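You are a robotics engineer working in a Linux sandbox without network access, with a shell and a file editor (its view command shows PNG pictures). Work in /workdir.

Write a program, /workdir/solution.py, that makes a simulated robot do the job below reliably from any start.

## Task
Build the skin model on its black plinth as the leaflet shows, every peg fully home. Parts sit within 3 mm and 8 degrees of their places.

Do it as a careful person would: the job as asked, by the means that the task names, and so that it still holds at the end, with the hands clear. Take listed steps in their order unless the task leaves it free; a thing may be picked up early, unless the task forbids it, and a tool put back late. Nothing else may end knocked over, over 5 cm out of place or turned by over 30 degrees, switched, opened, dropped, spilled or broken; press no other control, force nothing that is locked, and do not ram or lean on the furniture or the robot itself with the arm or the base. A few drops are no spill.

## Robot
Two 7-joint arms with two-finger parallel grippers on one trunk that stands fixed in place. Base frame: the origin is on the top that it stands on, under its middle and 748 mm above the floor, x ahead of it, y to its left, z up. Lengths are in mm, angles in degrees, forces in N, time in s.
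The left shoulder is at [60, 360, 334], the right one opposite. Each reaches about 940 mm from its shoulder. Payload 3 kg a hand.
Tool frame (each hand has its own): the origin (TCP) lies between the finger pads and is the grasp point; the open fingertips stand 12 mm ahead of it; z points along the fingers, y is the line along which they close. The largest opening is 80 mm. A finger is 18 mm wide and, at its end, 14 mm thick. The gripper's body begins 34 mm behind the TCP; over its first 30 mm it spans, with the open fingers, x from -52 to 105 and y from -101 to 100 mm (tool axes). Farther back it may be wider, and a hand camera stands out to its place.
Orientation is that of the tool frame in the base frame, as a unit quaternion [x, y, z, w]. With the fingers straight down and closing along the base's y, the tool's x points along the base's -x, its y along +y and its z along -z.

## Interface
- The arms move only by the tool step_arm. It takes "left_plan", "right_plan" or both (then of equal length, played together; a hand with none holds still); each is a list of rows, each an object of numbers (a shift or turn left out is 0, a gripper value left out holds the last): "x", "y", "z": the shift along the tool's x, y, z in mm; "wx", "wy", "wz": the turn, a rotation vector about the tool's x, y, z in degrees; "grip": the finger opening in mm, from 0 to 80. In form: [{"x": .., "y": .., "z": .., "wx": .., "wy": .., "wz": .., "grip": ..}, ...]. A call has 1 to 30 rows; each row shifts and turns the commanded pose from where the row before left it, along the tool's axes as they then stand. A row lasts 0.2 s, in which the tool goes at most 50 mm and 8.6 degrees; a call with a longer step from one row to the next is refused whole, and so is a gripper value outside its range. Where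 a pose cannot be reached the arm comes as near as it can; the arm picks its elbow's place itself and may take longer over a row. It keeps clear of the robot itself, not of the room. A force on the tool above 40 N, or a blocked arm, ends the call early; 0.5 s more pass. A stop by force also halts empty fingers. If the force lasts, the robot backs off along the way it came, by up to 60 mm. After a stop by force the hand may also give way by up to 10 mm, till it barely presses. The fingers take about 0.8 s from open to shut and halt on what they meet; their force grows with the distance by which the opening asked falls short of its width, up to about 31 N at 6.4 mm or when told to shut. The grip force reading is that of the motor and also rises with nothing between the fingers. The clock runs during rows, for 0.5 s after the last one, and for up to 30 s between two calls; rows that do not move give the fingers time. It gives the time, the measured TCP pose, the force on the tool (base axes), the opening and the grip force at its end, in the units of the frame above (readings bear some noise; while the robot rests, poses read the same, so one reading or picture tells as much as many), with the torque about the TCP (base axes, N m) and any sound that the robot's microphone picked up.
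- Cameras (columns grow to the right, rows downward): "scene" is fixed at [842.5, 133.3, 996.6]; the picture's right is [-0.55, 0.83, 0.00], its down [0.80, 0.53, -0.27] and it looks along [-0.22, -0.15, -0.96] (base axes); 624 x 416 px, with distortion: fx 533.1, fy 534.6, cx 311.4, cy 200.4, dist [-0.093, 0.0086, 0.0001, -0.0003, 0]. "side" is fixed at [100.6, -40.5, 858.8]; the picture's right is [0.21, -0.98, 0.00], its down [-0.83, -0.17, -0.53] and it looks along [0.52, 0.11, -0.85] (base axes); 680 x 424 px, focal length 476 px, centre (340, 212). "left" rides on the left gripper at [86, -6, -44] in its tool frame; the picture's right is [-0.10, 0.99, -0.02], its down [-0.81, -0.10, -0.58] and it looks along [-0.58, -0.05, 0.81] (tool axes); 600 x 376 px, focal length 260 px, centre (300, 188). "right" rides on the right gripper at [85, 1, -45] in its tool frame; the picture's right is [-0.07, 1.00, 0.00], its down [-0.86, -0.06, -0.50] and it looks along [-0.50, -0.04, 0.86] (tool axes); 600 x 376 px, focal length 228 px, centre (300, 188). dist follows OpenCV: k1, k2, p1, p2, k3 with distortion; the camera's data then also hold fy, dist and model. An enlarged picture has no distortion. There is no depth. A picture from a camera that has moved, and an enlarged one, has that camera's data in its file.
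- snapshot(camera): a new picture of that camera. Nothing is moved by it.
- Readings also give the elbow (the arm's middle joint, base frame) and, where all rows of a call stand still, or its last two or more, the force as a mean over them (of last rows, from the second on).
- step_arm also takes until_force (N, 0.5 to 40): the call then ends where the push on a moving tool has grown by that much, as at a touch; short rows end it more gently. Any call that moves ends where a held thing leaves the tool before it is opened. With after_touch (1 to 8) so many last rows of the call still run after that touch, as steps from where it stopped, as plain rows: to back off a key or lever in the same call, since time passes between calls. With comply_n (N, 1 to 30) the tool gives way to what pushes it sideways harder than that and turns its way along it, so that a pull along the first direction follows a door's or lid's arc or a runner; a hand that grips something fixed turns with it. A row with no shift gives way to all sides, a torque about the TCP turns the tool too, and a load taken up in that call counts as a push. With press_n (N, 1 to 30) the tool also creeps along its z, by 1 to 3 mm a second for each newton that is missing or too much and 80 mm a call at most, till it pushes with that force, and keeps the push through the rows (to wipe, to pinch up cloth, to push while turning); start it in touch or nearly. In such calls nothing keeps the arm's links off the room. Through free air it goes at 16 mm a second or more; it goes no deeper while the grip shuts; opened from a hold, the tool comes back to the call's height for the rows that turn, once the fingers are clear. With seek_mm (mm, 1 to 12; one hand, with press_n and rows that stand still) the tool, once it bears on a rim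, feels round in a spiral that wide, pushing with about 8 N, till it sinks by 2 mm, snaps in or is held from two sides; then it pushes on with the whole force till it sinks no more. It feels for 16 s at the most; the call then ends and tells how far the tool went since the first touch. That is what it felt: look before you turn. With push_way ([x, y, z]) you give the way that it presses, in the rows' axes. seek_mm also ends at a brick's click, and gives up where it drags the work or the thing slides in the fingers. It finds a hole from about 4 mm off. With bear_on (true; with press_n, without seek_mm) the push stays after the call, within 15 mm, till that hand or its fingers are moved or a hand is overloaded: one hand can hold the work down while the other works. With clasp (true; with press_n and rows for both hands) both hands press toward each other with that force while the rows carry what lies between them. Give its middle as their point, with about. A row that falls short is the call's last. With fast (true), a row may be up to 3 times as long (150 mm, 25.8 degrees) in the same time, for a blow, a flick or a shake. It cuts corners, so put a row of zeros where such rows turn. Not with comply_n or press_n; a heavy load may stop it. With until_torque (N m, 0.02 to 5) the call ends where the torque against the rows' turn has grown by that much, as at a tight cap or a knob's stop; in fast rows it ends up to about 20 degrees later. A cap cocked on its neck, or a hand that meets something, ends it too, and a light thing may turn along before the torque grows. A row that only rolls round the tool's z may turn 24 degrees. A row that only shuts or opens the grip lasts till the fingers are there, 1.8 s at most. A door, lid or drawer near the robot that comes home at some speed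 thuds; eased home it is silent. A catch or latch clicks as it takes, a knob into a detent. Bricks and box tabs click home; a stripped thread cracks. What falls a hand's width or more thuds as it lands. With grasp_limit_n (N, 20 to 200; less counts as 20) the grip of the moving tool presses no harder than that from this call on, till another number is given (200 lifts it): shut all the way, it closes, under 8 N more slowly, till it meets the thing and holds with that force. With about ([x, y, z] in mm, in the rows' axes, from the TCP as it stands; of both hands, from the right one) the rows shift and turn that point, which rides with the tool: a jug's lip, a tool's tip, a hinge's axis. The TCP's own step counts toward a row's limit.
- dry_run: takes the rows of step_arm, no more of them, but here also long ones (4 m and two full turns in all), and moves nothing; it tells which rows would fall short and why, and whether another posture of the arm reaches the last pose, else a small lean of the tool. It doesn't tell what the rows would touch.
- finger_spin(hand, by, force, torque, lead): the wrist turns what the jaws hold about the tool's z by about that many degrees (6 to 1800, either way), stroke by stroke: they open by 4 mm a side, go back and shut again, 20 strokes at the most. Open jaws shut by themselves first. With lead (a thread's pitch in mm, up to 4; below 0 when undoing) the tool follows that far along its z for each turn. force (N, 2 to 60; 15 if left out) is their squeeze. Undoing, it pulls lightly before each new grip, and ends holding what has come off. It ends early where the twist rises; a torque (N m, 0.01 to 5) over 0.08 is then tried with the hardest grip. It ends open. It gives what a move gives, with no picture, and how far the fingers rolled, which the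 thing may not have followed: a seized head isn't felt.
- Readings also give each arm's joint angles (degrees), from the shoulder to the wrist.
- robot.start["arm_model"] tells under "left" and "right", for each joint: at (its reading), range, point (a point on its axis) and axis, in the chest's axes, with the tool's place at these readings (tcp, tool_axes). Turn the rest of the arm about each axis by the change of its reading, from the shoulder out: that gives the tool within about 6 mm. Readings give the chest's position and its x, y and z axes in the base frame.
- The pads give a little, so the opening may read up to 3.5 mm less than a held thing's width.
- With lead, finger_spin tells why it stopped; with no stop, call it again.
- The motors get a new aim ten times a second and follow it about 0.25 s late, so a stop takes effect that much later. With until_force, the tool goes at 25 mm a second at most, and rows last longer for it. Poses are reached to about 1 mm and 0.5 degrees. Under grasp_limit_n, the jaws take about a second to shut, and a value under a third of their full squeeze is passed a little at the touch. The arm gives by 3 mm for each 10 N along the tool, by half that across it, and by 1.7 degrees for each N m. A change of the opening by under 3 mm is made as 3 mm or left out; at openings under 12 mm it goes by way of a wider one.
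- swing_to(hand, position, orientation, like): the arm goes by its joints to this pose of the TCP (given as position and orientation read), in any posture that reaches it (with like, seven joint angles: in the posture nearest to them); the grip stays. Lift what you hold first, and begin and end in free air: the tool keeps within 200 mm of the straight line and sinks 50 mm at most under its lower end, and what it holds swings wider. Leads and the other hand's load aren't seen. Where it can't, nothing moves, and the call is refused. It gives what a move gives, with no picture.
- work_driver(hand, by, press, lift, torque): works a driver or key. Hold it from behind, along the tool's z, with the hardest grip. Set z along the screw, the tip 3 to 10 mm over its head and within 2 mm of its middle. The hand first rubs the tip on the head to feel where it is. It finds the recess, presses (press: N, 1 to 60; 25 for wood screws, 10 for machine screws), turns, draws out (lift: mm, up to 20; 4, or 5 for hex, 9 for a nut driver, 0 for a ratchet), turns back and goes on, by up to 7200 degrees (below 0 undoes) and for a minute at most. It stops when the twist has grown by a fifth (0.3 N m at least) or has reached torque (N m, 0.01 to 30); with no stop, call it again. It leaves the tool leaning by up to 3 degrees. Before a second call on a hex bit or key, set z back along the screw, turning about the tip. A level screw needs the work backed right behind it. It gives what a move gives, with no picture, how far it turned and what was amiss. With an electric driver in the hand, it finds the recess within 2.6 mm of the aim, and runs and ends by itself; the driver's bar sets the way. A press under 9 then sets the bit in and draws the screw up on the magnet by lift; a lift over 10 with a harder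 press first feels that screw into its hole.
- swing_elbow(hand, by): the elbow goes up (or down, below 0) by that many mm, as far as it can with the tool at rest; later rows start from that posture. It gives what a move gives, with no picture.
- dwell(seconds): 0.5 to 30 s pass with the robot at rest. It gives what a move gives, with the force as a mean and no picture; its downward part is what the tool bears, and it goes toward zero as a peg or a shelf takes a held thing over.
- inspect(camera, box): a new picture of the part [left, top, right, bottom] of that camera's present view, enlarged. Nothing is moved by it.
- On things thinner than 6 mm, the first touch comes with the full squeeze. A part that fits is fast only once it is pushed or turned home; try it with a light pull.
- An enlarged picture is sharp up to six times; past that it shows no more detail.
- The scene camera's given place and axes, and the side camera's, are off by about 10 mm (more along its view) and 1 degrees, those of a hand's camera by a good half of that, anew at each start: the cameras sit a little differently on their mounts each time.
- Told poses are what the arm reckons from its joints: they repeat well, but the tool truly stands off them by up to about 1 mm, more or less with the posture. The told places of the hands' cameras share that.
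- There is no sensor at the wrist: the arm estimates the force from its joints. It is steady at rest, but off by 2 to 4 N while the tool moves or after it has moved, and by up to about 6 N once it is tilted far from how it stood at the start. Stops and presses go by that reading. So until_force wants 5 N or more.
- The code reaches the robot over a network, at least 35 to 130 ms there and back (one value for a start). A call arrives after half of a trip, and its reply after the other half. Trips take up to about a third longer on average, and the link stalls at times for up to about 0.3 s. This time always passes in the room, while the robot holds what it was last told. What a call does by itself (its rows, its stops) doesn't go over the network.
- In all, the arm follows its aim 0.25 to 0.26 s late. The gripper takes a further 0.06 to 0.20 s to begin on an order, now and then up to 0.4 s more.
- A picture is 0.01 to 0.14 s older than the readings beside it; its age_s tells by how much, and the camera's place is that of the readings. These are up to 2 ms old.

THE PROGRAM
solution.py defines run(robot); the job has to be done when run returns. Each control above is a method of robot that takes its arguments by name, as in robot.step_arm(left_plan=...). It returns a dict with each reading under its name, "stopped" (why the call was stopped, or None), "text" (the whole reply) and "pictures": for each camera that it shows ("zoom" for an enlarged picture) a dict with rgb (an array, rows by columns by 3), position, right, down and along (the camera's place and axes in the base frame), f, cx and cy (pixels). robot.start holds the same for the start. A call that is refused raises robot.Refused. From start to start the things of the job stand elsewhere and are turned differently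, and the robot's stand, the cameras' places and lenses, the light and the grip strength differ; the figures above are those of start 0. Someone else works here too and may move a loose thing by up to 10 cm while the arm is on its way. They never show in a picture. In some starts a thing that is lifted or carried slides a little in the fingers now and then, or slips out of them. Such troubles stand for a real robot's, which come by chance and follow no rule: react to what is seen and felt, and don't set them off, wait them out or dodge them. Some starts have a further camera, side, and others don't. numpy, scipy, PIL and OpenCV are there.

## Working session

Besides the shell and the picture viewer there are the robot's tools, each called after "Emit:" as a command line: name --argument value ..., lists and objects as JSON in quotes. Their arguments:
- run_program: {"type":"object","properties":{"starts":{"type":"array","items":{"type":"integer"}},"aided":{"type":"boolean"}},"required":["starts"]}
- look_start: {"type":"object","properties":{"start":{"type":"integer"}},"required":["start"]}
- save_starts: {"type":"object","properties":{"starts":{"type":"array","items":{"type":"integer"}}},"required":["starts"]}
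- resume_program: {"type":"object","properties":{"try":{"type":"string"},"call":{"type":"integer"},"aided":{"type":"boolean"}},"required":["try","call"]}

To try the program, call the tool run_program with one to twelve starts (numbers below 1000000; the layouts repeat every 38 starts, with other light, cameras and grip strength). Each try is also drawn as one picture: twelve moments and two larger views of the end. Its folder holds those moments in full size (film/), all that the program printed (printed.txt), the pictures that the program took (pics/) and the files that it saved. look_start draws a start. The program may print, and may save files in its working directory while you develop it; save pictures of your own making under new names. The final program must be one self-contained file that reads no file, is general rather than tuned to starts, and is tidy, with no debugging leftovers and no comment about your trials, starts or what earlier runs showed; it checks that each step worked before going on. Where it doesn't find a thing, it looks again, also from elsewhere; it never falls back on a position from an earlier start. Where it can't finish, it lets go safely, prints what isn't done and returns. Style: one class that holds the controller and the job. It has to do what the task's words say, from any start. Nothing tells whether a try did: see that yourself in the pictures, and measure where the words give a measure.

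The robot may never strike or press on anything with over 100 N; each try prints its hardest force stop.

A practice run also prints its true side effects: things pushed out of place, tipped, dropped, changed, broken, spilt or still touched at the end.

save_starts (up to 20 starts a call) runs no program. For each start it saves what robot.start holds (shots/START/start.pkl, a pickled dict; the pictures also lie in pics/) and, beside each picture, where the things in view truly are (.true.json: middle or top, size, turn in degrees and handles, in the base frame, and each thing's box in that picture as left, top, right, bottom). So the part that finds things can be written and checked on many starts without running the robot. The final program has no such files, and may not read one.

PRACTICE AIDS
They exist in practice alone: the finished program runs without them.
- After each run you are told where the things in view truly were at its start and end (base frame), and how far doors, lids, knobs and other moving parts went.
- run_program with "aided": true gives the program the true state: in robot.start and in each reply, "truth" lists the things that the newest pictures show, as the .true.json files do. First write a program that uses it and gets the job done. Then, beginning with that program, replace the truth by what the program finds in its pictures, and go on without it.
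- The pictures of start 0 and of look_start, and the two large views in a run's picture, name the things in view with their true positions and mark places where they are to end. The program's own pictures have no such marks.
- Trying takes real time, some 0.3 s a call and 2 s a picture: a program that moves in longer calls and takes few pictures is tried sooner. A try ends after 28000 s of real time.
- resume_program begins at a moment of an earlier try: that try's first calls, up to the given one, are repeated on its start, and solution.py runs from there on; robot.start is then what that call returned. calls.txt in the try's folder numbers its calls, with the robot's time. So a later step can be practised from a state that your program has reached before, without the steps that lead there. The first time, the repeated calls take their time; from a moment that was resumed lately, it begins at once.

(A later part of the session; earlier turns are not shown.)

```bash
cd /workdir; cat src/40_class.py src/50_seeing.py
```

```text
# ---------------------------------------------------------------- the job

SWING_HEIGHT = 250      # over the table, for the lowest point of a hand that swings
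CARRY_ROOM = {name: 20 if name in LAYERS else 14 for name in PARTS}     # kept between a load and all else
HANDOVER_ROOM = 70      # from which a hand reaches for what the other holds
PITCHES = (0, 12, -12, 25, -25, 45, -45, -52, -60, 62, 70, -75, 78, 90, -90)
SLIDING = (7, 7, 0.05, 0.01, 0.01, 2)   # the uncertainty (mm, degrees) of a thing that can only slide
ROUNDS = 25             # of looking over the table and building on
TRIES = 2               # with one and the same hold on a part
PARKING = {hand: frame((400, 540 * SIDE[hand], 330)) @ fingers_down(0) for hand in HANDS}
# The left camera's places when it surveys the table, with the hand's yaw and pitch; the right mirrors them.
SURVEY = [((430, 380, 320), 0, 18), ((570, 400, 300), 10, 40), ((520, 570, 330), -90, -5), ((710, 380, 320), -150, 8),
          ((720, 130, 320), -170, 10), ((540, 150, 340), -90, 25), ((360, 130, 350), 0, -20), ((520, 60, 320), 45, 5)]


class Setback(Exception):
    """A step did not go as planned."""


class SkinModelBuilder:
    def __init__(self, robot):
        self.robot = robot
        self.state = dict(robot.start)
        self.rng = np.random.default_rng(0)
        chest = frame(self.state['chest position'], np.array(self.state['chest axes']).T)
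        self.arms = {hand: read_arm(robot.start['arm_model'][hand], chest) for hand in HANDS}
        self.parked = {hand: gripper(PARKING[hand], 80) + limb(arm, postures(arm, [PARKING[hand]])[0])
                       for hand, arm in self.arms.items()}
        self.cameras, self.cast = {}, {}    # enlarged pictures have a colour cast of their own
        for hand in HANDS:
            plain = robot.snapshot(camera=hand)['pictures'][hand]
            self.cameras[hand] = read_camera(plain)
            (left, top), (right, bottom) = (self.cameras[hand].size * [[1], [7]] // 8).tolist()
            enlarged = robot.inspect(camera=hand, box=[left, top, right, bottom])['pictures']['zoom']
            self.cast[hand] = np.mean(enlarged['rgb'], (0, 1)) / np.mean(plain['rgb'][top:bottom, left:right], (0, 1))
        self.mounts = {hand: inverse(self.tool(hand)) @ self.cameras[hand].pose for hand in HANDS}
        self.mount_error = {hand: np.eye(4) for hand in HANDS}
        self.white = {hand: np.full(3, 140.0) for hand in HANDS}
        self.scale, self.shapes = 1.0, dict(SHAPES, leaflet=LEAFLET, table=TABLE)
        self.poses = {}
        self.table = self.bare = None       # which grid cells lie on the table, and which hold nothing unknown
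        self.failures = []                  # the hands' stations in steps that went wrong
        self.load = None                    # the part being held: its name, the hand and its pose in the tool

    def tool(self, hand):
        return frame(self.state[hand + '_position'], Rotation.from_quat(self.state[hand + '_orientation']).as_matrix())

    def gap(self, hand):
        return self.state[hand + '_finger_gap']

    def joints(self, hand):
        return np.array(self.state[hand + '_joint angles'], float)

    def body(self, hand):
        return gripper(self.tool(hand), self.gap(hand)) + limb(self.arms[hand], self.joints(hand))[FOREARM]

    def thing(self, name):
        return [(self.shapes[name], self.poses[name])]

    def things(self, *but):
        return [(self.shapes[name], pose) for name, pose in self.poses.items() if name not in but]

    def without(self, name):
        return {other: pose for other, pose in self.poses.items() if other != name}

    def middle(self, name):
        return apply(self.poses[name], self.shapes[name].middle)

    def table_height(self):
        return self.poses['table'][2, 3]

    def inland(self):
        """For each grid cell, how far it lies from the table's edge."""
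        top = ndimage.binary_fill_holes(ndimage.binary_closing(self.bare, iterations=7))
        return ndimage.distance_transform_edt(top) * CELL

    def open_ground(self, name):
        """For each grid cell, how much room the other things would leave round a part there."""
        heights = np.maximum(skyline(self.things(name), 0), skyline(self.thing('leaflet'), 60))
        return ndimage.distance_transform_edt(heights < self.table_height() + 10) * CELL

    def seat(self, name):
        part = PARTS[name]
        return Record(host=part.host, pose=frame(np.multiply(part.seat, self.scale)), entry=part.entry * self.scale)

    def holder_seats(self, name):
        return [Record(host='holders', pose=frame(np.multiply((x, y, 2), self.scale)), entry=(z - 2) * self.scale)
                for x, y, z in PARTS[name].spares[::-1]]

    def open_seats(self, name):
        return [seat for seat in [self.seat(name), *self.holder_seats(name)] if self.is_built(seat.host)]

    def is_seated(self, name, seat, slack=0):
        offset = inverse(self.poses[seat.host] @ seat.pose) @ self.poses[name]
        corners = self.shapes[name].corners
        sole = apply(offset, corners[corners[:, 2] < 0.1])
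        straight = PARTS[name].round or min(separation(twin, offset)[1] for twin in PARTS[name].twins) < 6
        home = sole[:, 2].max() < 1 + seat.entry / 10 + slack
        return straight and home and offset[2, 2] > 0.993 and np.hypot(*offset[:2, 3]) < 4.5

    def is_built(self, name):
        """Whether a part is home in the model; true as well for all that is no part."""
        if name not in PARTS:
            return True
        return name in self.poses and self.is_built(PARTS[name].host) and self.is_seated(name, self.seat(name))

    def unbuilt(self):
        return [name for name in PARTS if not self.is_built(name)]

    # ------------------------------------------------------------ measuring in pictures

    def camera_at(self, hand, tool):
        """The hand's camera as it stands with the tool at this pose."""
        return Record(**dict(vars(self.cameras[hand]), pose=tool @ self.mounts[hand] @ self.mount_error[hand]))

    def look(self, hand, points=None):
        """Takes a picture: the whole view, or the part of it that shows these points."""
        if points is None:
            return self.as_view(hand, self.robot.snapshot(camera=hand)['pictures'][hand])
        camera = self.camera_at(hand, self.tool(hand))
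        pixels = np.clip(project(camera, points)[0], 0, camera.size)
        half = camera.size / 2 * np.clip(((np.ptp(pixels, axis=0) + 20) / camera.size).max(), 1 / 6, 1)
        centre = np.clip((pixels.min(0) + pixels.max(0)) / 2, half, camera.size - half)
        corners = np.r_[centre - half, centre + half].round().astype(int).tolist()
        return self.as_view(hand, self.robot.inspect(camera=hand, box=corners)['pictures']['zoom'], self.cast[hand])

    def as_view(self, hand, picture, cast=1):
        view = read_camera(picture)
        view.pose = view.pose @ self.mount_error[hand]
        view.hand, view.rgb = hand, np.ascontiguousarray(picture['rgb'], np.uint8)
        view.screens = gripper(self.tool(hand), self.gap(hand)) + self.body(OTHER[hand])
        develop(view, self.white[hand] * cast)
        return view

    def rescale(self, scale):
        self.scale = scale
        self.shapes.update({name: scaled(shape, scale) for name, shape in SHAPES.items()})

    def edges_of(self, view, name, span):
        return match_edges(view, name, self.shapes[name], self.poses[name], self.things(name, 'board', 'table'), span)

    def fit(self, views, loose, spans, fixed=(), shake=0.01, calibrate=False):
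        """Moves things so that their edges meet those in the views, seeking ever less widely.

        `loose` gives each thing's uncertainty: (mm, degrees), or six values and the frame that they
        hold in.  `fixed` things only steady the views, each of which may be off by `shake` mm.
        With `calibrate`, the cameras' mounts and the kit's scale are fitted as well.
        """
        spreads, axes = [], {}
        for name, spread in loose.items():
            own_frame = np.ndim(spread[1]) == 2
            axes[name] = spread[1] if own_frame else frame(self.middle(name))
            spreads.append(spread[0] if own_frame else np.repeat(spread, 3))
        spreads += [np.repeat([shake, shake / 6], 3)] * len(views)
        spreads += [np.repeat([8, 1] if calibrate else [1e-4, 1e-5], 3)] * 2
        spreads = (np.array(spreads) * np.repeat([1, np.pi / 180], 3)).ravel()
        spreads = np.r_[spreads, [0.3] * 2 * len(views), 0.05 if calibrate else 1e-7]
        slots = {key: slice(6 * i, 6 * i + 6) for i, key in enumerate([*loose, *range(len(views)), *HANDS])}
        moved = np.zeros(len(spreads))

        for span in spans:
            rows, matches = [], []
            for (i, view), name in itertools.product(enumerate(views), [*loose, *fixed]):
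                match = self.edges_of(view, name, span if name in loose else min(span, 3))
                if match is not None:
                    row = np.zeros((len(match.points), len(spreads)))
                    if name in loose:
                        row[:, slots[name]] = effect(match, axes[name])
                        row[:, -2 * i - 2] = match.rim      # its size in a picture says little of its distance
                        outward = ((match.points - self.middle(name)) * match.across).sum(1)
                        row[:, -2 * i - 3] = outward * 2 / self.shapes[name].radius
                    row[:, slots[i]] = row[:, slots[view.hand]] = -effect(match, view.pose)
                    row[:, -1] = ((match.points - self.poses[name][:3, 3]) * match.across).sum(1)
                    rows.append(row * spreads)
                    matches.append((match.offset, match.strength, np.hypot(0.15, 0.4 * match.pixel)))
            if not rows:
                return
            rows, (offset, strength, noise) = np.vstack(rows), np.hstack(matches)
            noise, step = np.hypot(noise, span / 5), np.zeros(len(spreads))
            for slack in (3, 2, 1.3, 1.3):
                weight = 0.25 * strength / noise ** 2 / (1 + ((offset - rows @ step) / (slack * noise)) ** 2) ** 2
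                step = np.linalg.solve((rows.T * weight) @ rows + np.eye(len(step)), rows.T @ (weight * offset) - moved)
            moved += step
            change = {key: nudged(np.eye(4), (step * spreads)[slot], np.zeros(3)) for key, slot in slots.items()}
            for name in loose:
                self.poses[name] = axes[name] @ change[name] @ inverse(axes[name]) @ self.poses[name]
            for i, view in enumerate(views):
                view.pose = view.pose @ change[view.hand] @ change[i]
            if calibrate:
                self.mount_error = {hand: self.mount_error[hand] @ change[hand] for hand in HANDS}
                self.rescale(self.scale * (1 + step[-1] * spreads[-1]))

    def snap(self, views, name, spread, axes, span):
        """Moves a part to wherever within `span` mm its edges meet the most of those in the views.
        `spread` is its uncertainty along and about the given axes."""
        matches = [match for match in (self.edges_of(view, name, span) for view in views) if match]
        if not matches:
            return
        spread = np.array(spread) * np.repeat([1, np.pi / 180], 3)
        effects = np.vstack([effect(match, axes) * spread / match.stride[:, None] for match in matches])
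        some = self.rng.permutation(len(effects))[:900]
        effects, profiles = effects[some], np.vstack([match.profile for match in matches])[some]
        stride, results = np.median(np.concatenate([match.stride for match in matches])), []
        for start in range(4):
            step = self.rng.normal(size=6) * 0.5 * bool(start)
            for blur in (span / 5, span / 10, 0.6):
                table = ndimage.gaussian_filter1d(profiles, max(blur / stride, 0.8), axis=1, mode='constant')
                for way in np.vstack([np.eye(6), unit(self.rng.normal(size=(8, 6)) ** 3), np.eye(6)]):
                    steps = step + np.outer(np.r_[0, self.rng.normal(size=12) / 6, self.rng.uniform(-2, 2, 24)], way)
                    columns = np.clip(steps @ effects.T + PROFILE + 1.5, 0, 2 * PROFILE + 2).astype(int)
                    merits = table[np.arange(len(table)), columns].sum(1) * (1 - 0.004 * (steps ** 2).sum(1))
                    step = steps[merits.argmax()]
            results.append((merits.max(), step))
        step = max(results, key=lambda result: result[0])[1] * spread
        self.poses[name] = axes @ nudged(np.eye(4), step, np.zeros(3)) @ inverse(axes) @ self.poses[name]

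    def evidence(self, views, name):
        """How many of a thing's edge points the views should show, the share of them that they do show, the
        same for those that run across its length, and the share of its surface that has its colour."""
        found, crosswise, coloured = [[]], [[]], [[]]
        for view in views:
            match = self.edges_of(view, name, 1.5)
            if match is not None:
                found.append(match.strength * np.exp(-(match.offset / np.hypot(0.6, 0.7 * match.pixel)) ** 4))
                crosswise.append((match.across @ self.poses[name][:3, 0]) ** 2)
                inner = apply(self.poses[name], self.shapes[name].inner)
                inner = inner[in_sight(view, inner, self.things(name, 'board', 'table'))]
                if len(inner) and name in COLOURS:
                    coloured.append(sample(colour_mask(view, name), project(view, inner)[0]) / 255)
        found, crosswise, coloured = map(np.concatenate, (found, crosswise, coloured))
        return Record(count=len(found), edges=found.sum() / (len(found) + 3),
                      colour=coloured.sum() / (len(coloured) + 1),
                      ends=(found @ crosswise + 1.5) / (crosswise.sum() + 2))

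    def has_slid(self, views, name):
        """Whether a layer lies further along its own length than it is thought to."""
        return name in LAYERS and self.evidence(views, name).ends < 0.45

    # ------------------------------------------------------------ finding things

    def guess_board(self, views):
        """The rough pose and scale of the blue board with the dark plinth on it."""
        blue, dark = agreement(views, 'board', [3])[0], agreement(views, 'plinth', [18])[0]
        patch = ndimage.binary_opening(blue > 0.45, iterations=2)
        labels, count = ndimage.label(ndimage.binary_dilation(patch, iterations=12))
        if not count:
            raise Setback('the board is not to be seen')
        patch &= labels == np.bincount(labels[patch]).argmax()
        centre, size, yaw = cv2.minAreaRect(grid_points(np.argwhere(patch), 0)[:, :2].astype(np.float32))
        spots = self.rng.uniform(SHAPES['board'].low, SHAPES['board'].high, (20000, 3))
        on_plinth = (abs(spots - PLINTH_PLACE) < SHAPES['plinth'].high).all(1)

        def pose(guess):
            return frame((*guess[:2], 3)) @ turn('z', guess[2])

        def merit(guess):
            points = apply(pose(guess), spots * guess[3])
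            votes = np.where(on_plinth, 2 * look_up(dark, points) - 0.8, look_up(blue, points) - 0.35)
            return votes.sum() * guess[3] ** 2

        best = np.array([*centre, (yaw + 90 * (size[0] < size[1])) % 180, 0.96])
        for step in np.geomspace(25, 1, 300):
            best = max(best, best + self.rng.normal(size=4) * step * (1, 1, 0.1, 0.002), key=merit)
        return pose(best), best[3]

    def find_board(self, views):
        """Balances the colours on the table, finds board and plinth and calibrates on them."""
        bare = box(np.arange(350, 650, 15), np.r_[-600:-380:15, 390:610:15], (0,))
        for hand in HANDS:
            own = [view for view in views if view.hand == hand]
            shades = [sample(view.rgb, project(view, bare)[0])[in_sight(view, bare, [])] for view in own]
            self.white[hand] = np.median(np.vstack(shades), axis=0)
            for view in own:
                develop(view, self.white[hand])
        board, scale = self.guess_board(views)
        self.rescale(scale)
        self.poses.update(board=board)
        self.fit(views, {'board': ((20, 20, 10, 0.3, 0.3, 3), board)}, (20, 14, 10, 7), calibrate=True)
        board = self.poses['board']
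        self.poses.update(holders=board, plinth=board @ frame(PLINTH_PLACE * self.scale))
        self.calibrate(views, ('board', 'holders', 'plinth'), (9, 7, 5, 3, 2, 1))
        if min(self.evidence(views, name).edges for name in ('holders', 'plinth')) < 0.4:
            raise Setback('the plinth is not to be seen')

    def calibrate(self, views, names, spans):
        level = ((5, 5, 5, 0.1, 0.1, 2), self.poses['plinth'])
        loose = {name: level if name in ('board', 'holders', 'plinth') else (3, 3) for name in names}
        self.fit(views, loose, spans, calibrate=True)
        self.poses['table'] = frame((0, 0, self.poses['plinth'][2, 3] + self.shapes['board'].low[2]))

    def follow_board(self, views):
        """Locates board and plinth anew, as both may slide; what is built goes with the plinth."""
        riders = {name: inverse(self.poses['plinth']) @ self.poses[name] for name in PARTS if self.is_built(name)}
        seen = self.evidence(views, 'plinth')
        if min(seen.edges, seen.ends) < 0.4:
            self.seek_plinth(views, riders)
        loose = {name: (SLIDING, frame(self.middle(name))) for name in ('board', 'holders', 'plinth')}
        for name, (spread, axes) in loose.items():
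            self.snap(views, name, spread, axes, 14)
        self.fit(views, loose, (2, 1), shake=0.6)
        self.place_plinth(self.poses['plinth'], riders)

    def place_plinth(self, plinth, riders):
        self.poses.update({name: plinth @ pose for name, pose in riders.items()}, plinth=plinth)

    def seek_plinth(self, views, riders):
        """Seeks the plinth by its dark rim, all round where it stood."""
        shape, former = self.shapes['plinth'], self.poses['plinth']
        dark = agreement(views, 'plinth', height_range(self.thing('plinth'))[1:])[0]
        rim = np.clip(shape.skin, shape.low + 7, shape.high - 7)
        probes = np.array([rim, 2 * shape.skin - rim])[:, ::3]
        guesses = [former @ frame((x, y, 0)) @ turn('z', yaw)
                   for x, y, yaw in box(range(-126, 127, 7), range(-126, 127, 7), range(-44, 45, 4))]
        guesses.sort(key=lambda guess: look_up(dark, apply(guess, probes)).mean(1) @ (-1, 1))
        options = []
        for guess in [former, *guesses[:8]]:
            self.place_plinth(guess, riders)
            self.snap(views, 'plinth', SLIDING, guess, 10)
            options.append((self.credibility(views, 'plinth'), self.poses['plinth']))
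        self.place_plinth(max(options, key=lambda option: option[0])[1], riders)

    def find_leaflet(self, views):
        """Finds the leaflet, which leans behind the board, so as to keep clear of it."""
        points = triangulated_features(views) - (0, 0, self.table_height())
        behind = apply(inverse(self.poses['board']), points)[:, 1] > 130
        points = points[behind & (points[:, 0] > 40) & (abs(points[:, 2] - 140) < 125) & (abs(points[:, 1]) < 450)]
        best = (20, None)
        for yaw in np.arange(-35, 35, 0.5):
            x, y, z = apply(turn('z', -yaw), points).T
            foot = x + z * 150 / 266
            on_sheet = abs(foot - np.median(foot)) < 3 if len(foot) else foot
            if on_sheet.sum() > best[0]:
                place = np.median(foot[on_sheet]), np.percentile(y[on_sheet], (0.5, 99.5)).mean(), self.table_height()
                best = on_sheet.sum(), turn('z', yaw) @ frame(place)
        if best[1] is None:
            raise Setback('the leaflet is not to be seen')
        self.poses['leaflet'] = best[1]

    def map_table(self, views):
        """Marks the table's extent, and the cells on it that are bare."""
        bare = sum(agreement(views, name, [self.table_height() + 3])[0] for name in ('table', 'board')) > 0.55
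        labels, _ = ndimage.label(ndimage.binary_closing(ndimage.binary_opening(bare, iterations=3), iterations=5))
        cells = np.argwhere(labels == np.bincount(labels[labels > 0]).argmax())[:, ::-1].astype(np.int32)
        self.table = cv2.fillConvexPoly(np.zeros(bare.shape, np.uint8), cv2.convexHull(cells), 1) > 0
        self.bare = self.table & ndimage.binary_closing(bare, iterations=1)

    def colour_volume(self, views, name):
        """Where over the table the views agree on the part's colour, outside all known things."""
        heights = np.arange(GRID_ORIGIN[2], 125, CELL)
        volume = agreement(views, name, heights, self.table)
        volume *= volume * ndimage.binary_dilation(self.table, iterations=4)
        for level, height in zip(volume, heights):
            cells = np.argwhere(level > 0.12)
            points = grid_points(cells, height)
            for other, pose in self.without(name).items():
                shape, local = self.shapes[other], apply(inverse(pose), points)
                margin = {'leaflet': 6, 'board': 0, 'table': -1}.get(other, 1.5)
                near = np.flatnonzero(((local > shape.low - 6) & (local < shape.high + 6)).all(1))
                level[tuple(cells[near[depth_outside(shape, local[near]) < margin]].T)] = 0
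        return volume

    def guess_by_colour(self, volume, shape, rest):
        """Merits, middles and rotations near `rest` with which the shape would fill the coloured space."""
        probes = np.vstack([shape.inner, shape.halo]) - shape.middle
        signs = np.r_[np.full(len(shape.inner), 1 / len(shape.inner)), np.full(len(shape.halo), -1 / len(shape.halo))]

        def climb(guess, shift, lean, spin):
            steps = self.rng.normal(size=(70, 6)) * np.r_[shift, shift, shift / 2, np.radians([lean, lean, spin])]
            lengthwise = guess[2][:, shape.size.argmax()]
            steps[:, :3] += np.outer(self.rng.normal(size=70) * shift * shape.radius / 30, lengthwise)
            steps[0] = 0
            places, rotations = guess[1] + steps[:, :3], Rotation.from_rotvec(steps[:, 3:]).as_matrix() @ guess[2]
            points = probes @ np.swapaxes(rotations, 1, 2) + places[:, None]
            fill = ndimage.map_coordinates(volume, ((points - GRID_ORIGIN) / CELL).T[::-1], order=1).T @ signs
            return fill.max(), places[fill.argmax()], rotations[fill.argmax()]

        *sides, height = np.ptp(apply(rest, shape.corners), axis=0) / CELL
        mass = ndimage.uniform_filter(volume ** 2, (int(height), *[int(max(sides) / 2) + 2] * 2), mode='constant')
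        heap = ndimage.gaussian_filter(mass.max(0), max(sides) / 5)
        peaks = np.argwhere((heap == ndimage.maximum_filter(heap, 9)) & (heap > max(0.02 * heap.max(), 1e-4)))
        for y, x in sorted(peaks, key=lambda cell: -heap[tuple(cell)])[:10]:
            level = np.average(np.arange(len(volume)), weights=mass[:, y, x] ** 2 + 1e-12)
            place = np.array([x, y, level]) * CELL + GRID_ORIGIN
            starts = [climb((0, place, (turn('z', yaw) @ rest)[:3, :3]), max(sides) / 6 + 2, 3, 8)
                      for yaw in range(0, 360, 20)]
            for guess in sorted(starts, key=lambda g: -g[0])[:3]:
                for size in (6, 5, 4, 4, 3, 3, 2, 2, 1.5, 1):
                    guess = climb(guess, size, *[min(size * 70 / shape.radius, 10)] * 2)
                yield guess

    def guess_by_outline(self, views, volume, rest):
        """The same for the nerve ending, whose colour hardly differs from the table's."""
        bulb = NERVE_OUTLINE[NERVE_OUTLINE[:, 1].argmax(), 0] * self.scale
        lying, heights = rest[2, 2] < 0.5, np.arange(len(volume)) * CELL + GRID_ORIGIN[2]
        places = np.vstack([grid_points(np.argwhere(level > 0.5), height) for level, height in zip(volume, heights)
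                            if abs(height - self.table_height() - (17 if lying else 50)) < 19])
        for yaw in range(0, 360, 15 if lying else 360):
            rotation = (turn('z', yaw) @ rest)[:3, :3]
            some = places[self.rng.random(len(places)) < (0.4 if lying else 1)]
            merits = outline_match(views, NERVE_OUTLINE * self.scale - (bulb, 0), some, rotation[:, 2])
            for i in np.argsort(-merits)[:20 if lying else 300]:
                yield merits[i], some[i] + rotation @ (self.shapes['nerve'].middle - (0, 0, bulb)), rotation

    def likely_poses(self, views, name):
        """Distinct poses that a part may have: those in the holes that take it, then a few for each way it can rest."""
        yield [self.poses[seat.host] @ seat.pose for seat in self.open_seats(name)]
        shape, volume = self.shapes[name], self.colour_volume(views, name)
        for rest in PARTS[name].rests:
            if name == 'nerve':
                guesses = self.guess_by_outline(views, volume, rest)
            else:
                guesses = self.guess_by_colour(volume, shape, rest)
            guesses, poses = sorted(guesses, key=lambda guess: -guess[0]), []
            for merit, place, rotation in guesses:
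                pose = frame(place, rotation) @ frame(-shape.middle)
                apart = (depth_outside(shape, apply(inverse(other) @ pose, shape.corners)).max() for other in poses)
                if merit > 0.4 * guesses[0][0] and len(poses) < 8 and min(apart, default=99) > 3 + shape.radius / 8:
                    poses.append(pose)
            yield poses

    def credibility(self, views, name, colourless=0.35):
        """How well the views bear out a part's pose, from 0 to 1; `colourless` is the most that edges alone earn."""
        seen = self.evidence(views, name)
        return seen.edges * min(1, seen.colour + colourless) * min(1, seen.count / 80)

    def trails_on(self, views, name):
        """How clearly a part's colour goes on past its ends, as that of a lead would, from 0 to 1."""
        shape, offsets = self.shapes[name], [np.arange(-6, 7, 1.5)] * 3
        offsets[shape.size.argmax()] = np.array([-1, 1]) * (shape.size.max() / 2 + 12)
        points = apply(self.poses[name], shape.middle + box(*offsets))
        seen = [in_sight(view, points, self.things()) for view in views]
        coloured = [sample(colour_mask(view, name), project(view, points)[0]) / 255 for view in views]
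        return (np.multiply(seen, coloured).sum(0) / (np.sum(seen, axis=0) + 0.5)).max() ** 2

    def could_rest(self, name):
        """Whether a part's pose lets it lie on something, without sinking in or standing on its tip."""
        pose, others = self.poses[name], self.things(name, 'leaflet')
        inner = apply(pose, self.shapes[name].inner)
        buried = sum(depth_outside(other, apply(inverse(place), inner)) < -1.5 for other, place in others)
        on_tip = pose[2, 2] < -0.9 and bool(PARTS[name].spares)
        sunk = np.mean(buried > 0) > 0.6 or height_range(self.thing(name))[0] < self.table_height() - 4
        return clearance(self.thing(name), others) < 4 and not sunk and not on_tip

    def pin_down(self, views, name):
        """Fits a part whose pose is known only roughly."""
        shape, size = self.shapes[name], self.shapes[name].size
        spread = np.r_[2 + size / 14, np.minimum(700 / np.sqrt(size @ size - size ** 2), 14)]
        for span in (spread[:3].max() + 3, 6):
            self.snap(views, name, spread, self.poses[name] @ frame(shape.middle), span)
        self.fit(views, {name: (3, 5)}, (2, 1.5, 1))

    def turn_right_way(self, views, name):
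        """Of the poses that give a part nearly the same outline, takes the one whose details show."""
        centre, found = frame((0, 0, PARTS[name].height * self.scale / 2)), self.poses[name]
        options = []
        for flip in [None] + PARTS[name].flips:
            if flip is not None:
                self.poses[name] = squared(found, centre[:3, 3]) @ centre @ flip @ inverse(centre)
                self.pin_down(views, name)
            seen = self.evidence(views, name)
            options.append((self.could_rest(name), (seen.edges - 0.45) * seen.count, self.poses[name]))
        self.poses[name] = max(options, key=lambda option: option[:2])[2]

    def detect(self, views, name):
        """Seeks a part anywhere in the views; tells whether it was found."""
        best = (0.4, None)
        for guesses in self.likely_poses(views, name):
            fitted = []
            for guess in guesses:
                self.poses[name] = guess
                self.pin_down(views, name)
                fitted.append((self.credibility(views, name), self.poses[name]))
            for merit, pose in sorted(fitted, key=lambda option: -option[0])[:3]:
                if merit > max(0.25, best[0] - 0.2):
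                    self.poses[name] = pose
                    pegged = any(self.is_seated(name, seat, 4) for seat in self.open_seats(name))
                    if not pegged:
                        self.turn_right_way(views, name)
                    merit = self.credibility(views, name) * (1.15 if pegged else 1 - 0.5 * self.trails_on(views, name))
                    option = merit * self.could_rest(name), self.poses[name]
                    best = max(best, option, key=lambda option: option[0])
            if best[0] > 0.7:
                break
        self.poses.pop(name, None)
        if best[1] is not None:
            self.poses[name] = best[1]
        return name in self.poses
```

```bash
cd /workdir; cat src/80_job.py
```

```text
    # ------------------------------------------------------------ the steps of the job

    def look_round(self, hand, scatter):
        """Takes pictures of the table from all round, each from up to `scatter` mm beside a set place."""
        views = []
        for place, yaw, pitch in SURVEY:
            tools = [frame((place + shift * (1, 1, 0.5)) * (1, SIDE[hand], 1))
                     @ fingers_down(yaw * SIDE[hand] + shift[2] / 2, pitch) @ frame(-self.mounts[hand][:3, 3])
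                     for shift in self.rng.uniform(-scatter, scatter, (12, 3))]
            for tool, joints, margin in zip(tools, *postures(self.arms[hand], list(map(self.overhead, tools)))):
                if margin > 5 and self.elbow_room(hand, joints, self.things()) > 15:
                    self.swing(hand, tool, joints)
                    views.append(self.look(hand))
                    break
        self.park(hand)
        return views

    def survey(self):
        """Looks over the whole table, each time from other places, and locates every part."""
        first = 'leaflet' not in self.poses
        if first:
            self.poses, self.mount_error = {}, {hand: np.eye(4) for hand in HANDS}
        views = [view for hand in HANDS for view in self.look_round(hand, 20 if first else 45)]
        if first:
            self.find_board(views)
            self.find_leaflet(views)
        else:
            self.follow_board(views)
        self.map_table(views)
        self.forget_moved_parts(views)
        self.find_parts(views)
        self.bare |= self.table & (skyline(self.things('table', 'board'), 22) > self.table_height())
        if first:
            self.calibrate(views, [name for name in self.poses if name in SHAPES], (1.5, 1))

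    def forget_moved_parts(self, views):
        """Forgets the parts that don't show where they were, unless a part that is built on them does."""
        gone = {name for name in PARTS if name in self.poses and not self.is_still_there(views, name)}
        for name in reversed(PARTS):
            if name not in gone and self.is_built(name):
                gone.discard(PARTS[name].host)
        for name in gone:
            del self.poses[name]

    def find_parts(self, views):
        """Seeks each part that isn't known.  One shows better once those that hide it are known, or in another tint."""
        for tint in TINTS:
            missing = [name for name in SEARCH_ORDER if name not in self.poses]
            for view in views if missing else ():
                develop(view, self.white[view.hand] * tint)
            for name in missing:
                self.detect(views, name)

    def is_still_there(self, views, name):
        """Whether the views show a part where it is thought to be; a loose part's pose is refined."""
        pose, built = self.poses[name], self.is_built(name)
        self.fit(views, {name: (2, 2)}, (3, 2, 1))
        shift = np.linalg.norm(self.middle(name) - apply(pose, self.shapes[name].middle))
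        credibility = self.credibility(views, name)
        if built:
            self.poses[name] = pose
            return credibility > 0.25 and shift < 4.5
        return credibility > 0.6 and shift < 3 and not self.has_slid(views, name)

    def check_surroundings(self, hand):
        """Makes sure that no loose part near the hand has been moved."""
        views = [self.look(hand)]
        for name in set(self.unbuilt()) & set(self.poses):
            near = np.linalg.norm(self.middle(name)[:2] - self.tool(hand)[:2, 3]) < 130 + self.shapes[name].radius
            seen = self.evidence(views, name)
            if near and seen.count > 60 and seen.edges < 0.35 and seen.colour < 0.15:
                raise Setback(f'the {PARTS[name].title} is no longer where it was')

    def bounds(self, name, margin):
        shape = self.shapes[name]
        return apply(self.poses[name], box(*zip(shape.low - margin, shape.high + margin)))

    def locate_closely(self, hand, name, views):
        """Adds a close picture to the views and refines from them where a loose part lies."""
        views.append(self.look(hand, self.bounds(name, 10)))
        self.fit(views, {name: ((3, 3, 0.7, 1.5, 1.5, 3), frame(self.middle(name)))}, (4, 3, 2, 1))
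        if self.credibility(views[-1:], name, 0.65) < 0.35 or self.has_slid(views[-1:], name):
            del self.poses[name]
            raise Setback(f'the {PARTS[name].title} is no longer where it was')

    def check_at_fingers(self, hand, name):
        """Makes sure that a part still lies where the fingers are about to meet it."""
        seen = self.evidence([self.look(hand, self.bounds(name, 10))], name)
        if seen.count > 15 and seen.edges + seen.colour / 4 < 0.42:
            raise Setback(f'the {PARTS[name].title} does not lie at the fingers')

    def pick(self, plan):
        name, hand, views = plan.name, plan.pick.hand, []
        self.poses[name], grip = plan.pose, inverse(plan.pose) @ plan.pick.tool
        self.park(OTHER[hand])
        self.swing(hand, plan.pick.tool, plan.pick.joints)
        self.locate_closely(hand, name, views)
        self.check_surroundings(hand)
        self.set_grip(hand, plan.pick.opening)
        hover = height_range(self.thing(name))[1] - self.table_height() + 20
        self.lower(hand, self.overhead(self.poses[name] @ grip, hover))
        self.locate_closely(hand, name, views)
        tool = self.poses[name] @ grip
        self.settle(hand, self.overhead(tool, hover - 10))
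        last_steps = between(raised(tool, 4), raised(tool, -7 * plan.way.shallow), 1.5)
        if not self.move(hand, raised(tool, 4), *last_steps, until_force=7):
            if self.tool(hand)[2, 3] > tool[2, 3] + 3:
                raise Setback(f'the fingers met something beside the {PARTS[name].title}')
            self.move(hand, raised(self.tool(hand), 1))
        self.check_at_fingers(hand, name)
        self.grasp(hand, name, plan.way, self.poses[name])

    def grasp(self, hand, name, way, origin):
        """Shuts the fingers on a part; `origin` is where it is to be put if the step is given up."""
        self.set_grip(hand, 0)
        if not max(way.width - way.slack - 4.5, 2) < self.gap(hand) < way.width + 3:
            self.set_grip(hand, way.width + 12)
            raise Setback(f'the fingers did not close on the {PARTS[name].title}')
        self.load = Record(name=name, hand=hand, pose=inverse(self.tool(hand)) @ self.poses[name], origin=origin)

    def hand_over(self, plan):
        """Passes the load to the other hand."""
        name, giver, taker, way = plan.name, plan.pick.hand, plan.place.hand, plan.handover.way
        stand, back = plan.handover.stands[taker], frame((0, 0, -HANDOVER_ROOM))
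        self.carry(plan.handover.stands[giver].tool)
        self.set_grip(taker, way.width + 24)
        self.swing(taker, stand.tool @ back, stand.joints)
        self.lower(taker, stand.tool @ back)
        self.measure(name, plan.seat, self.bounds(name, 10))
        tool = self.poses[name] @ way.grip
        try:
            self.go(taker, tool @ back, tool, until_force=8)
            self.grasp(taker, name, way, self.poses[plan.seat.host] @ plan.seat.pose)
        finally:
            free = OTHER[self.load.hand] if self.load else taker
            self.set_grip(free, 80)
            self.go(free, self.tool(free) @ back, pace=10)
        self.park(giver)

    def watch(self, seat, unlike):
        """Brings the free hand to where it sees the load meet its seat, across the view that a hand
        has now; tells whether there is such a place."""
        name, hand, eye = self.load.name, OTHER[self.load.hand], self.camera_at(unlike, self.tool(unlike)).pose[:3, 3]
        vantages = self.vantages(hand, self.joint_bounds(name, seat), (name, seat.host), eye)
        for tool, joints in itertools.islice(vantages, 4):
            try:
                self.swing(hand, tool, joints)
                self.lower(hand, tool)
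                return True
            except Setback:
                if not self.load:
                    raise
        return False

    def joint_bounds(self, name, seat):
        """Corners of the space in which a part meets its seat."""
        shape, goal = self.shapes[name], self.poses[seat.host] @ seat.pose
        top = (inverse(goal) @ self.poses[name])[2, 3] + min(shape.high[2], 60)
        return apply(goal, box(*zip(shape.low[:2] - 15, shape.high[:2] + 15), (-12, max(top, seat.entry + 20))))

    def measure(self, name, seat, points, earlier=()):
        """Measures with both cameras, and any earlier views, how a part, held or not, stands to its host."""
        views = [*earlier, *(self.look(hand, points) for hand in HANDS)]
        steady = [other for other in ('plinth', 'holders', *LAYERS) if other != name and self.is_built(other)]
        loose = {'follicle': ((0.3, 0.3, 0.3, 2, 2, 0.01), self.poses['follicle'])} if seat.host == 'follicle' else {}
        self.fit(views, loose, (3, 2), steady, shake=1.2)
        axes = self.tool(self.load.hand) if self.load else self.poses[name]
        spread = (4, 0.6, 4, 0.7, 7, 0.7) if self.load else (1, 1, 2, 2, 2, 1)
        expected, options = self.poses[name], []
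        for slide in (0, 7, 14, 21) if self.load else (0,):     # a load may have slid down in the fingers
            self.poses[name] = raised(expected, -slide)
            for span in (12, 5) if self.load else (5,):
                self.snap(views, name, spread, axes, span)
            options.append((self.credibility(views, name, 0.65) - slide / 200, self.poses[name]))
            if options[-1][0] > 0.7:
                break
        self.poses[name] = max(options, key=lambda option: option[0])[1]
        self.fit(views, dict(loose, **{name: (spread, axes)}), (2, 1.2, 0.8), steady, shake=0.6)
        if self.credibility(views, name, 0.65) < 0.35:
            raise Setback(f'the {PARTS[name].title} does not show where it should be')
        if seat.host == PARTS[name].host:
            seen = self.evidence(views, seat.host)
            if seen.count > 60 and seen.edges < 0.27:
                raise Setback('the model is no longer where it was')
        if self.load:
            self.load.pose = inverse(axes) @ self.poses[name]

    def tool_over(self, seat, height, behind=0):
        """The tool's pose that has the load in line with its seat, this high over it."""
        goal = self.poses[seat.host] @ frame((0, behind, height)) @ seat.pose
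        return goal @ inverse(self.load.pose)

    def tool_level(self, seat, height):
        """The tool's pose, straight over or under its present one, that has the load this high over its seat."""
        tool = self.tool(self.load.hand)
        return raised(tool, self.tool_over(seat, height)[2, 3] - tool[2, 3])

    def feel_for_seat(self, seat):
        """Lowers the load and, if it comes to bear on the seat's rim, feels round for the way in."""
        hand = self.load.hand
        if not self.move(hand, self.tool_over(seat, seat.entry - 5), pace=2, until_force=6):
            self.play(hand, [{'z': 0}] * 5, press_n=8, seek_mm=3, push_way=(-self.tool(hand)[2, :3]).tolist())

    def insert(self, plan):
        """Carries the load to its seat and pushes it home."""
        name, hand, seat = plan.name, plan.place.hand, plan.seat
        self.carry(self.tool_over(seat, seat.entry + CARRY_ROOM[name] + 4, 36 * (name in LAYERS[1:])))
        if not self.watch(seat, unlike=hand):
            raise Setback('the free hand finds no view of the work')
        for again, force in enumerate((10, 16, 24)):
            self.measure(name, seat, self.joint_bounds(name, seat))
            self.go(hand, self.tool_over(seat, seat.entry + 12), self.tool_over(seat, seat.entry + 6), until_force=10)
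            views = [self.look(OTHER[hand], self.joint_bounds(name, seat))] if again else []
            if again:
                self.watch(seat, unlike=OTHER[hand])
            self.measure(name, seat, self.joint_bounds(name, seat), views)
            self.settle(hand, self.tool_over(seat, seat.entry + 2.5))
            if again:
                self.feel_for_seat(seat)
            self.move(hand, self.tool_level(seat, -force), pace=2, until_force=force)
            self.measure(name, seat, np.vstack([self.joint_bounds(name, seat), self.bounds(name, 0)]))
            if self.is_seated(name, seat):
                return
            self.go(hand, self.tool_level(seat, seat.entry + 14), pace=6)
        raise Setback(f'the {PARTS[name].title} does not go home')

    def set_down(self, tool):
        """Carries the load to over this pose of the tool and lowers it until it rests."""
        self.carry(raised(tool, CARRY_ROOM[self.load.name]))
        self.move(self.load.hand, raised(tool, -8), pace=2, until_force=7)

    def release(self, opening):
        hand, self.load = self.load.hand, None
        self.set_grip(hand, opening)

    def transfer(self, plan):
        """Takes a part to its seat, lets go and checks that it stays there."""
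        name, hand, seat = plan.name, plan.place.hand, plan.seat
        self.failures += [plan.pick, plan.place]
        self.pick(plan)
        if plan.handover:
            self.hand_over(plan)
        if seat.entry:
            self.insert(plan)
        else:
            self.set_down(plan.place.tool)
        self.release(plan.place.opening)
        clear = self.overhead(self.tool(hand), height_range(self.thing(name))[1] - self.table_height() + 20)
        self.go(hand, clear, pace=10)
        if seat.entry:
            self.measure(name, seat, np.vstack([self.joint_bounds(name, seat), self.bounds(name, 0)]))
            if not self.is_seated(name, seat, 2):
                raise Setback(f'the {PARTS[name].title} did not stay home')
            goal = self.poses[seat.host] @ seat.pose        # the pegs fix this more exactly than the pictures do
            self.poses[name] = frame(goal[:3, 3], self.poses[name][:3, :3]) if PARTS[name].round else goal
            self.park(OTHER[hand])
        else:
            self.locate_closely(hand, name, [])
        del self.failures[-2:]

    def push(self, plan):
        """Sets the shut fingers down behind a part and pushes it along."""
        name, hand, tool = plan.name, plan.start.hand, plan.start.tool
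        self.failures.append(plan.start)
        self.park(OTHER[hand])
        self.swing(hand, tool, plan.start.joints)
        self.check_surroundings(hand)
        self.set_grip(hand, 0)
        self.lower(hand, raised(tool, 25))
        self.settle(hand, raised(tool, 22))
        self.check_at_fingers(hand, name)
        del self.poses[name]
        self.go(hand, raised(tool, 4), until_force=7)
        self.move(hand, raised(tool, -1.5), pace=1.5, until_force=7)
        start = raised(self.tool(hand), 1.3)
        self.move(hand, start)
        self.move(hand, frame((plan.end - tool)[:3, 3]) @ start, pace=4, until_force=8)
        self.move(hand, frame(3 * unit((tool - plan.end)[:3, 3])) @ self.tool(hand))
        self.park(hand)

    def set_aside(self, name):
        plan = self.plan_room(name)
        if not plan:
            self.failures.clear()
            raise Setback(f'there is no room to take hold of the {PARTS[name].title}')
        if plan.seat:
            self.transfer(plan)
        else:
            self.push(plan)
            self.survey()

    def assemble(self):
        """Makes room for all that is still to be built, then builds it in order."""
        for _ in PARTS:
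            hindrance = next(self.rehearse(self.poses), None)
            if not hindrance:
                break
            self.set_aside(hindrance)
        for name in self.unbuilt():
            if name not in self.poses:
                raise Setback(f'the {PARTS[name].title} is not to be seen')
            plan = self.plan(name, self.seat(name), self.poses, [])
            if not plan:
                raise Setback(f'there is no room to fit the {PARTS[name].title}')
            self.transfer(plan)

    def put_back(self):
        """Sets the load down where it came from or on another free place, else on whatever lies under it."""
        name, hand, origin = self.load.name, self.load.hand, self.load.origin
        with contextlib.suppress(Setback):
            self.park(OTHER[hand])
        spares = (self.poses['table'] @ seat.pose for seat in self.table_seats(name, origin))
        for spot in itertools.islice(itertools.chain([origin], spares), 12):
            if not self.load:
                return
            tool = spot @ inverse(self.load.pose)
            stands = self.stations([tool], self.gap(hand), self.without(name), [])
            if spot is origin or any(stand.hand == hand for stand in stands):
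                with contextlib.suppress(Setback):
                    return self.set_down(tool)
        if self.load:
            self.move(hand, raised(self.tool(hand), self.table_height() - self.middle(name)[2]), until_force=7)

    def let_go(self):
        """Puts back whatever is held and takes both hands away."""
        with contextlib.suppress(Setback):
            if self.load:
                self.put_back()
        self.load = None
        for hand in HANDS:
            if self.state[hand + '_finger_force'] > 3:
                self.set_grip(hand, self.gap(hand) + 12)
        for hand in HANDS[::-1]:
            with contextlib.suppress(Setback):      # one arm may have to wait for the other to leave
                self.park(hand)
        for hand in HANDS[::-1]:
            self.park(hand)

    def build(self):
        for _ in range(ROUNDS):
            try:
                self.let_go()
                self.survey()
                if set(PARTS) - set(self.poses):
                    self.survey()
                if not self.unbuilt():
                    print('The skin model is built.')
                    return
                self.assemble()
            except Setback as setback:
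                print(f'Looking again, as {setback}.')
        with contextlib.suppress(Setback):
            self.let_go()
        print('Not fitted:', ', '.join(PARTS[name].title for name in self.unbuilt()) or 'nothing')


def run(robot):
    SkinModelBuilder(robot).build()
```

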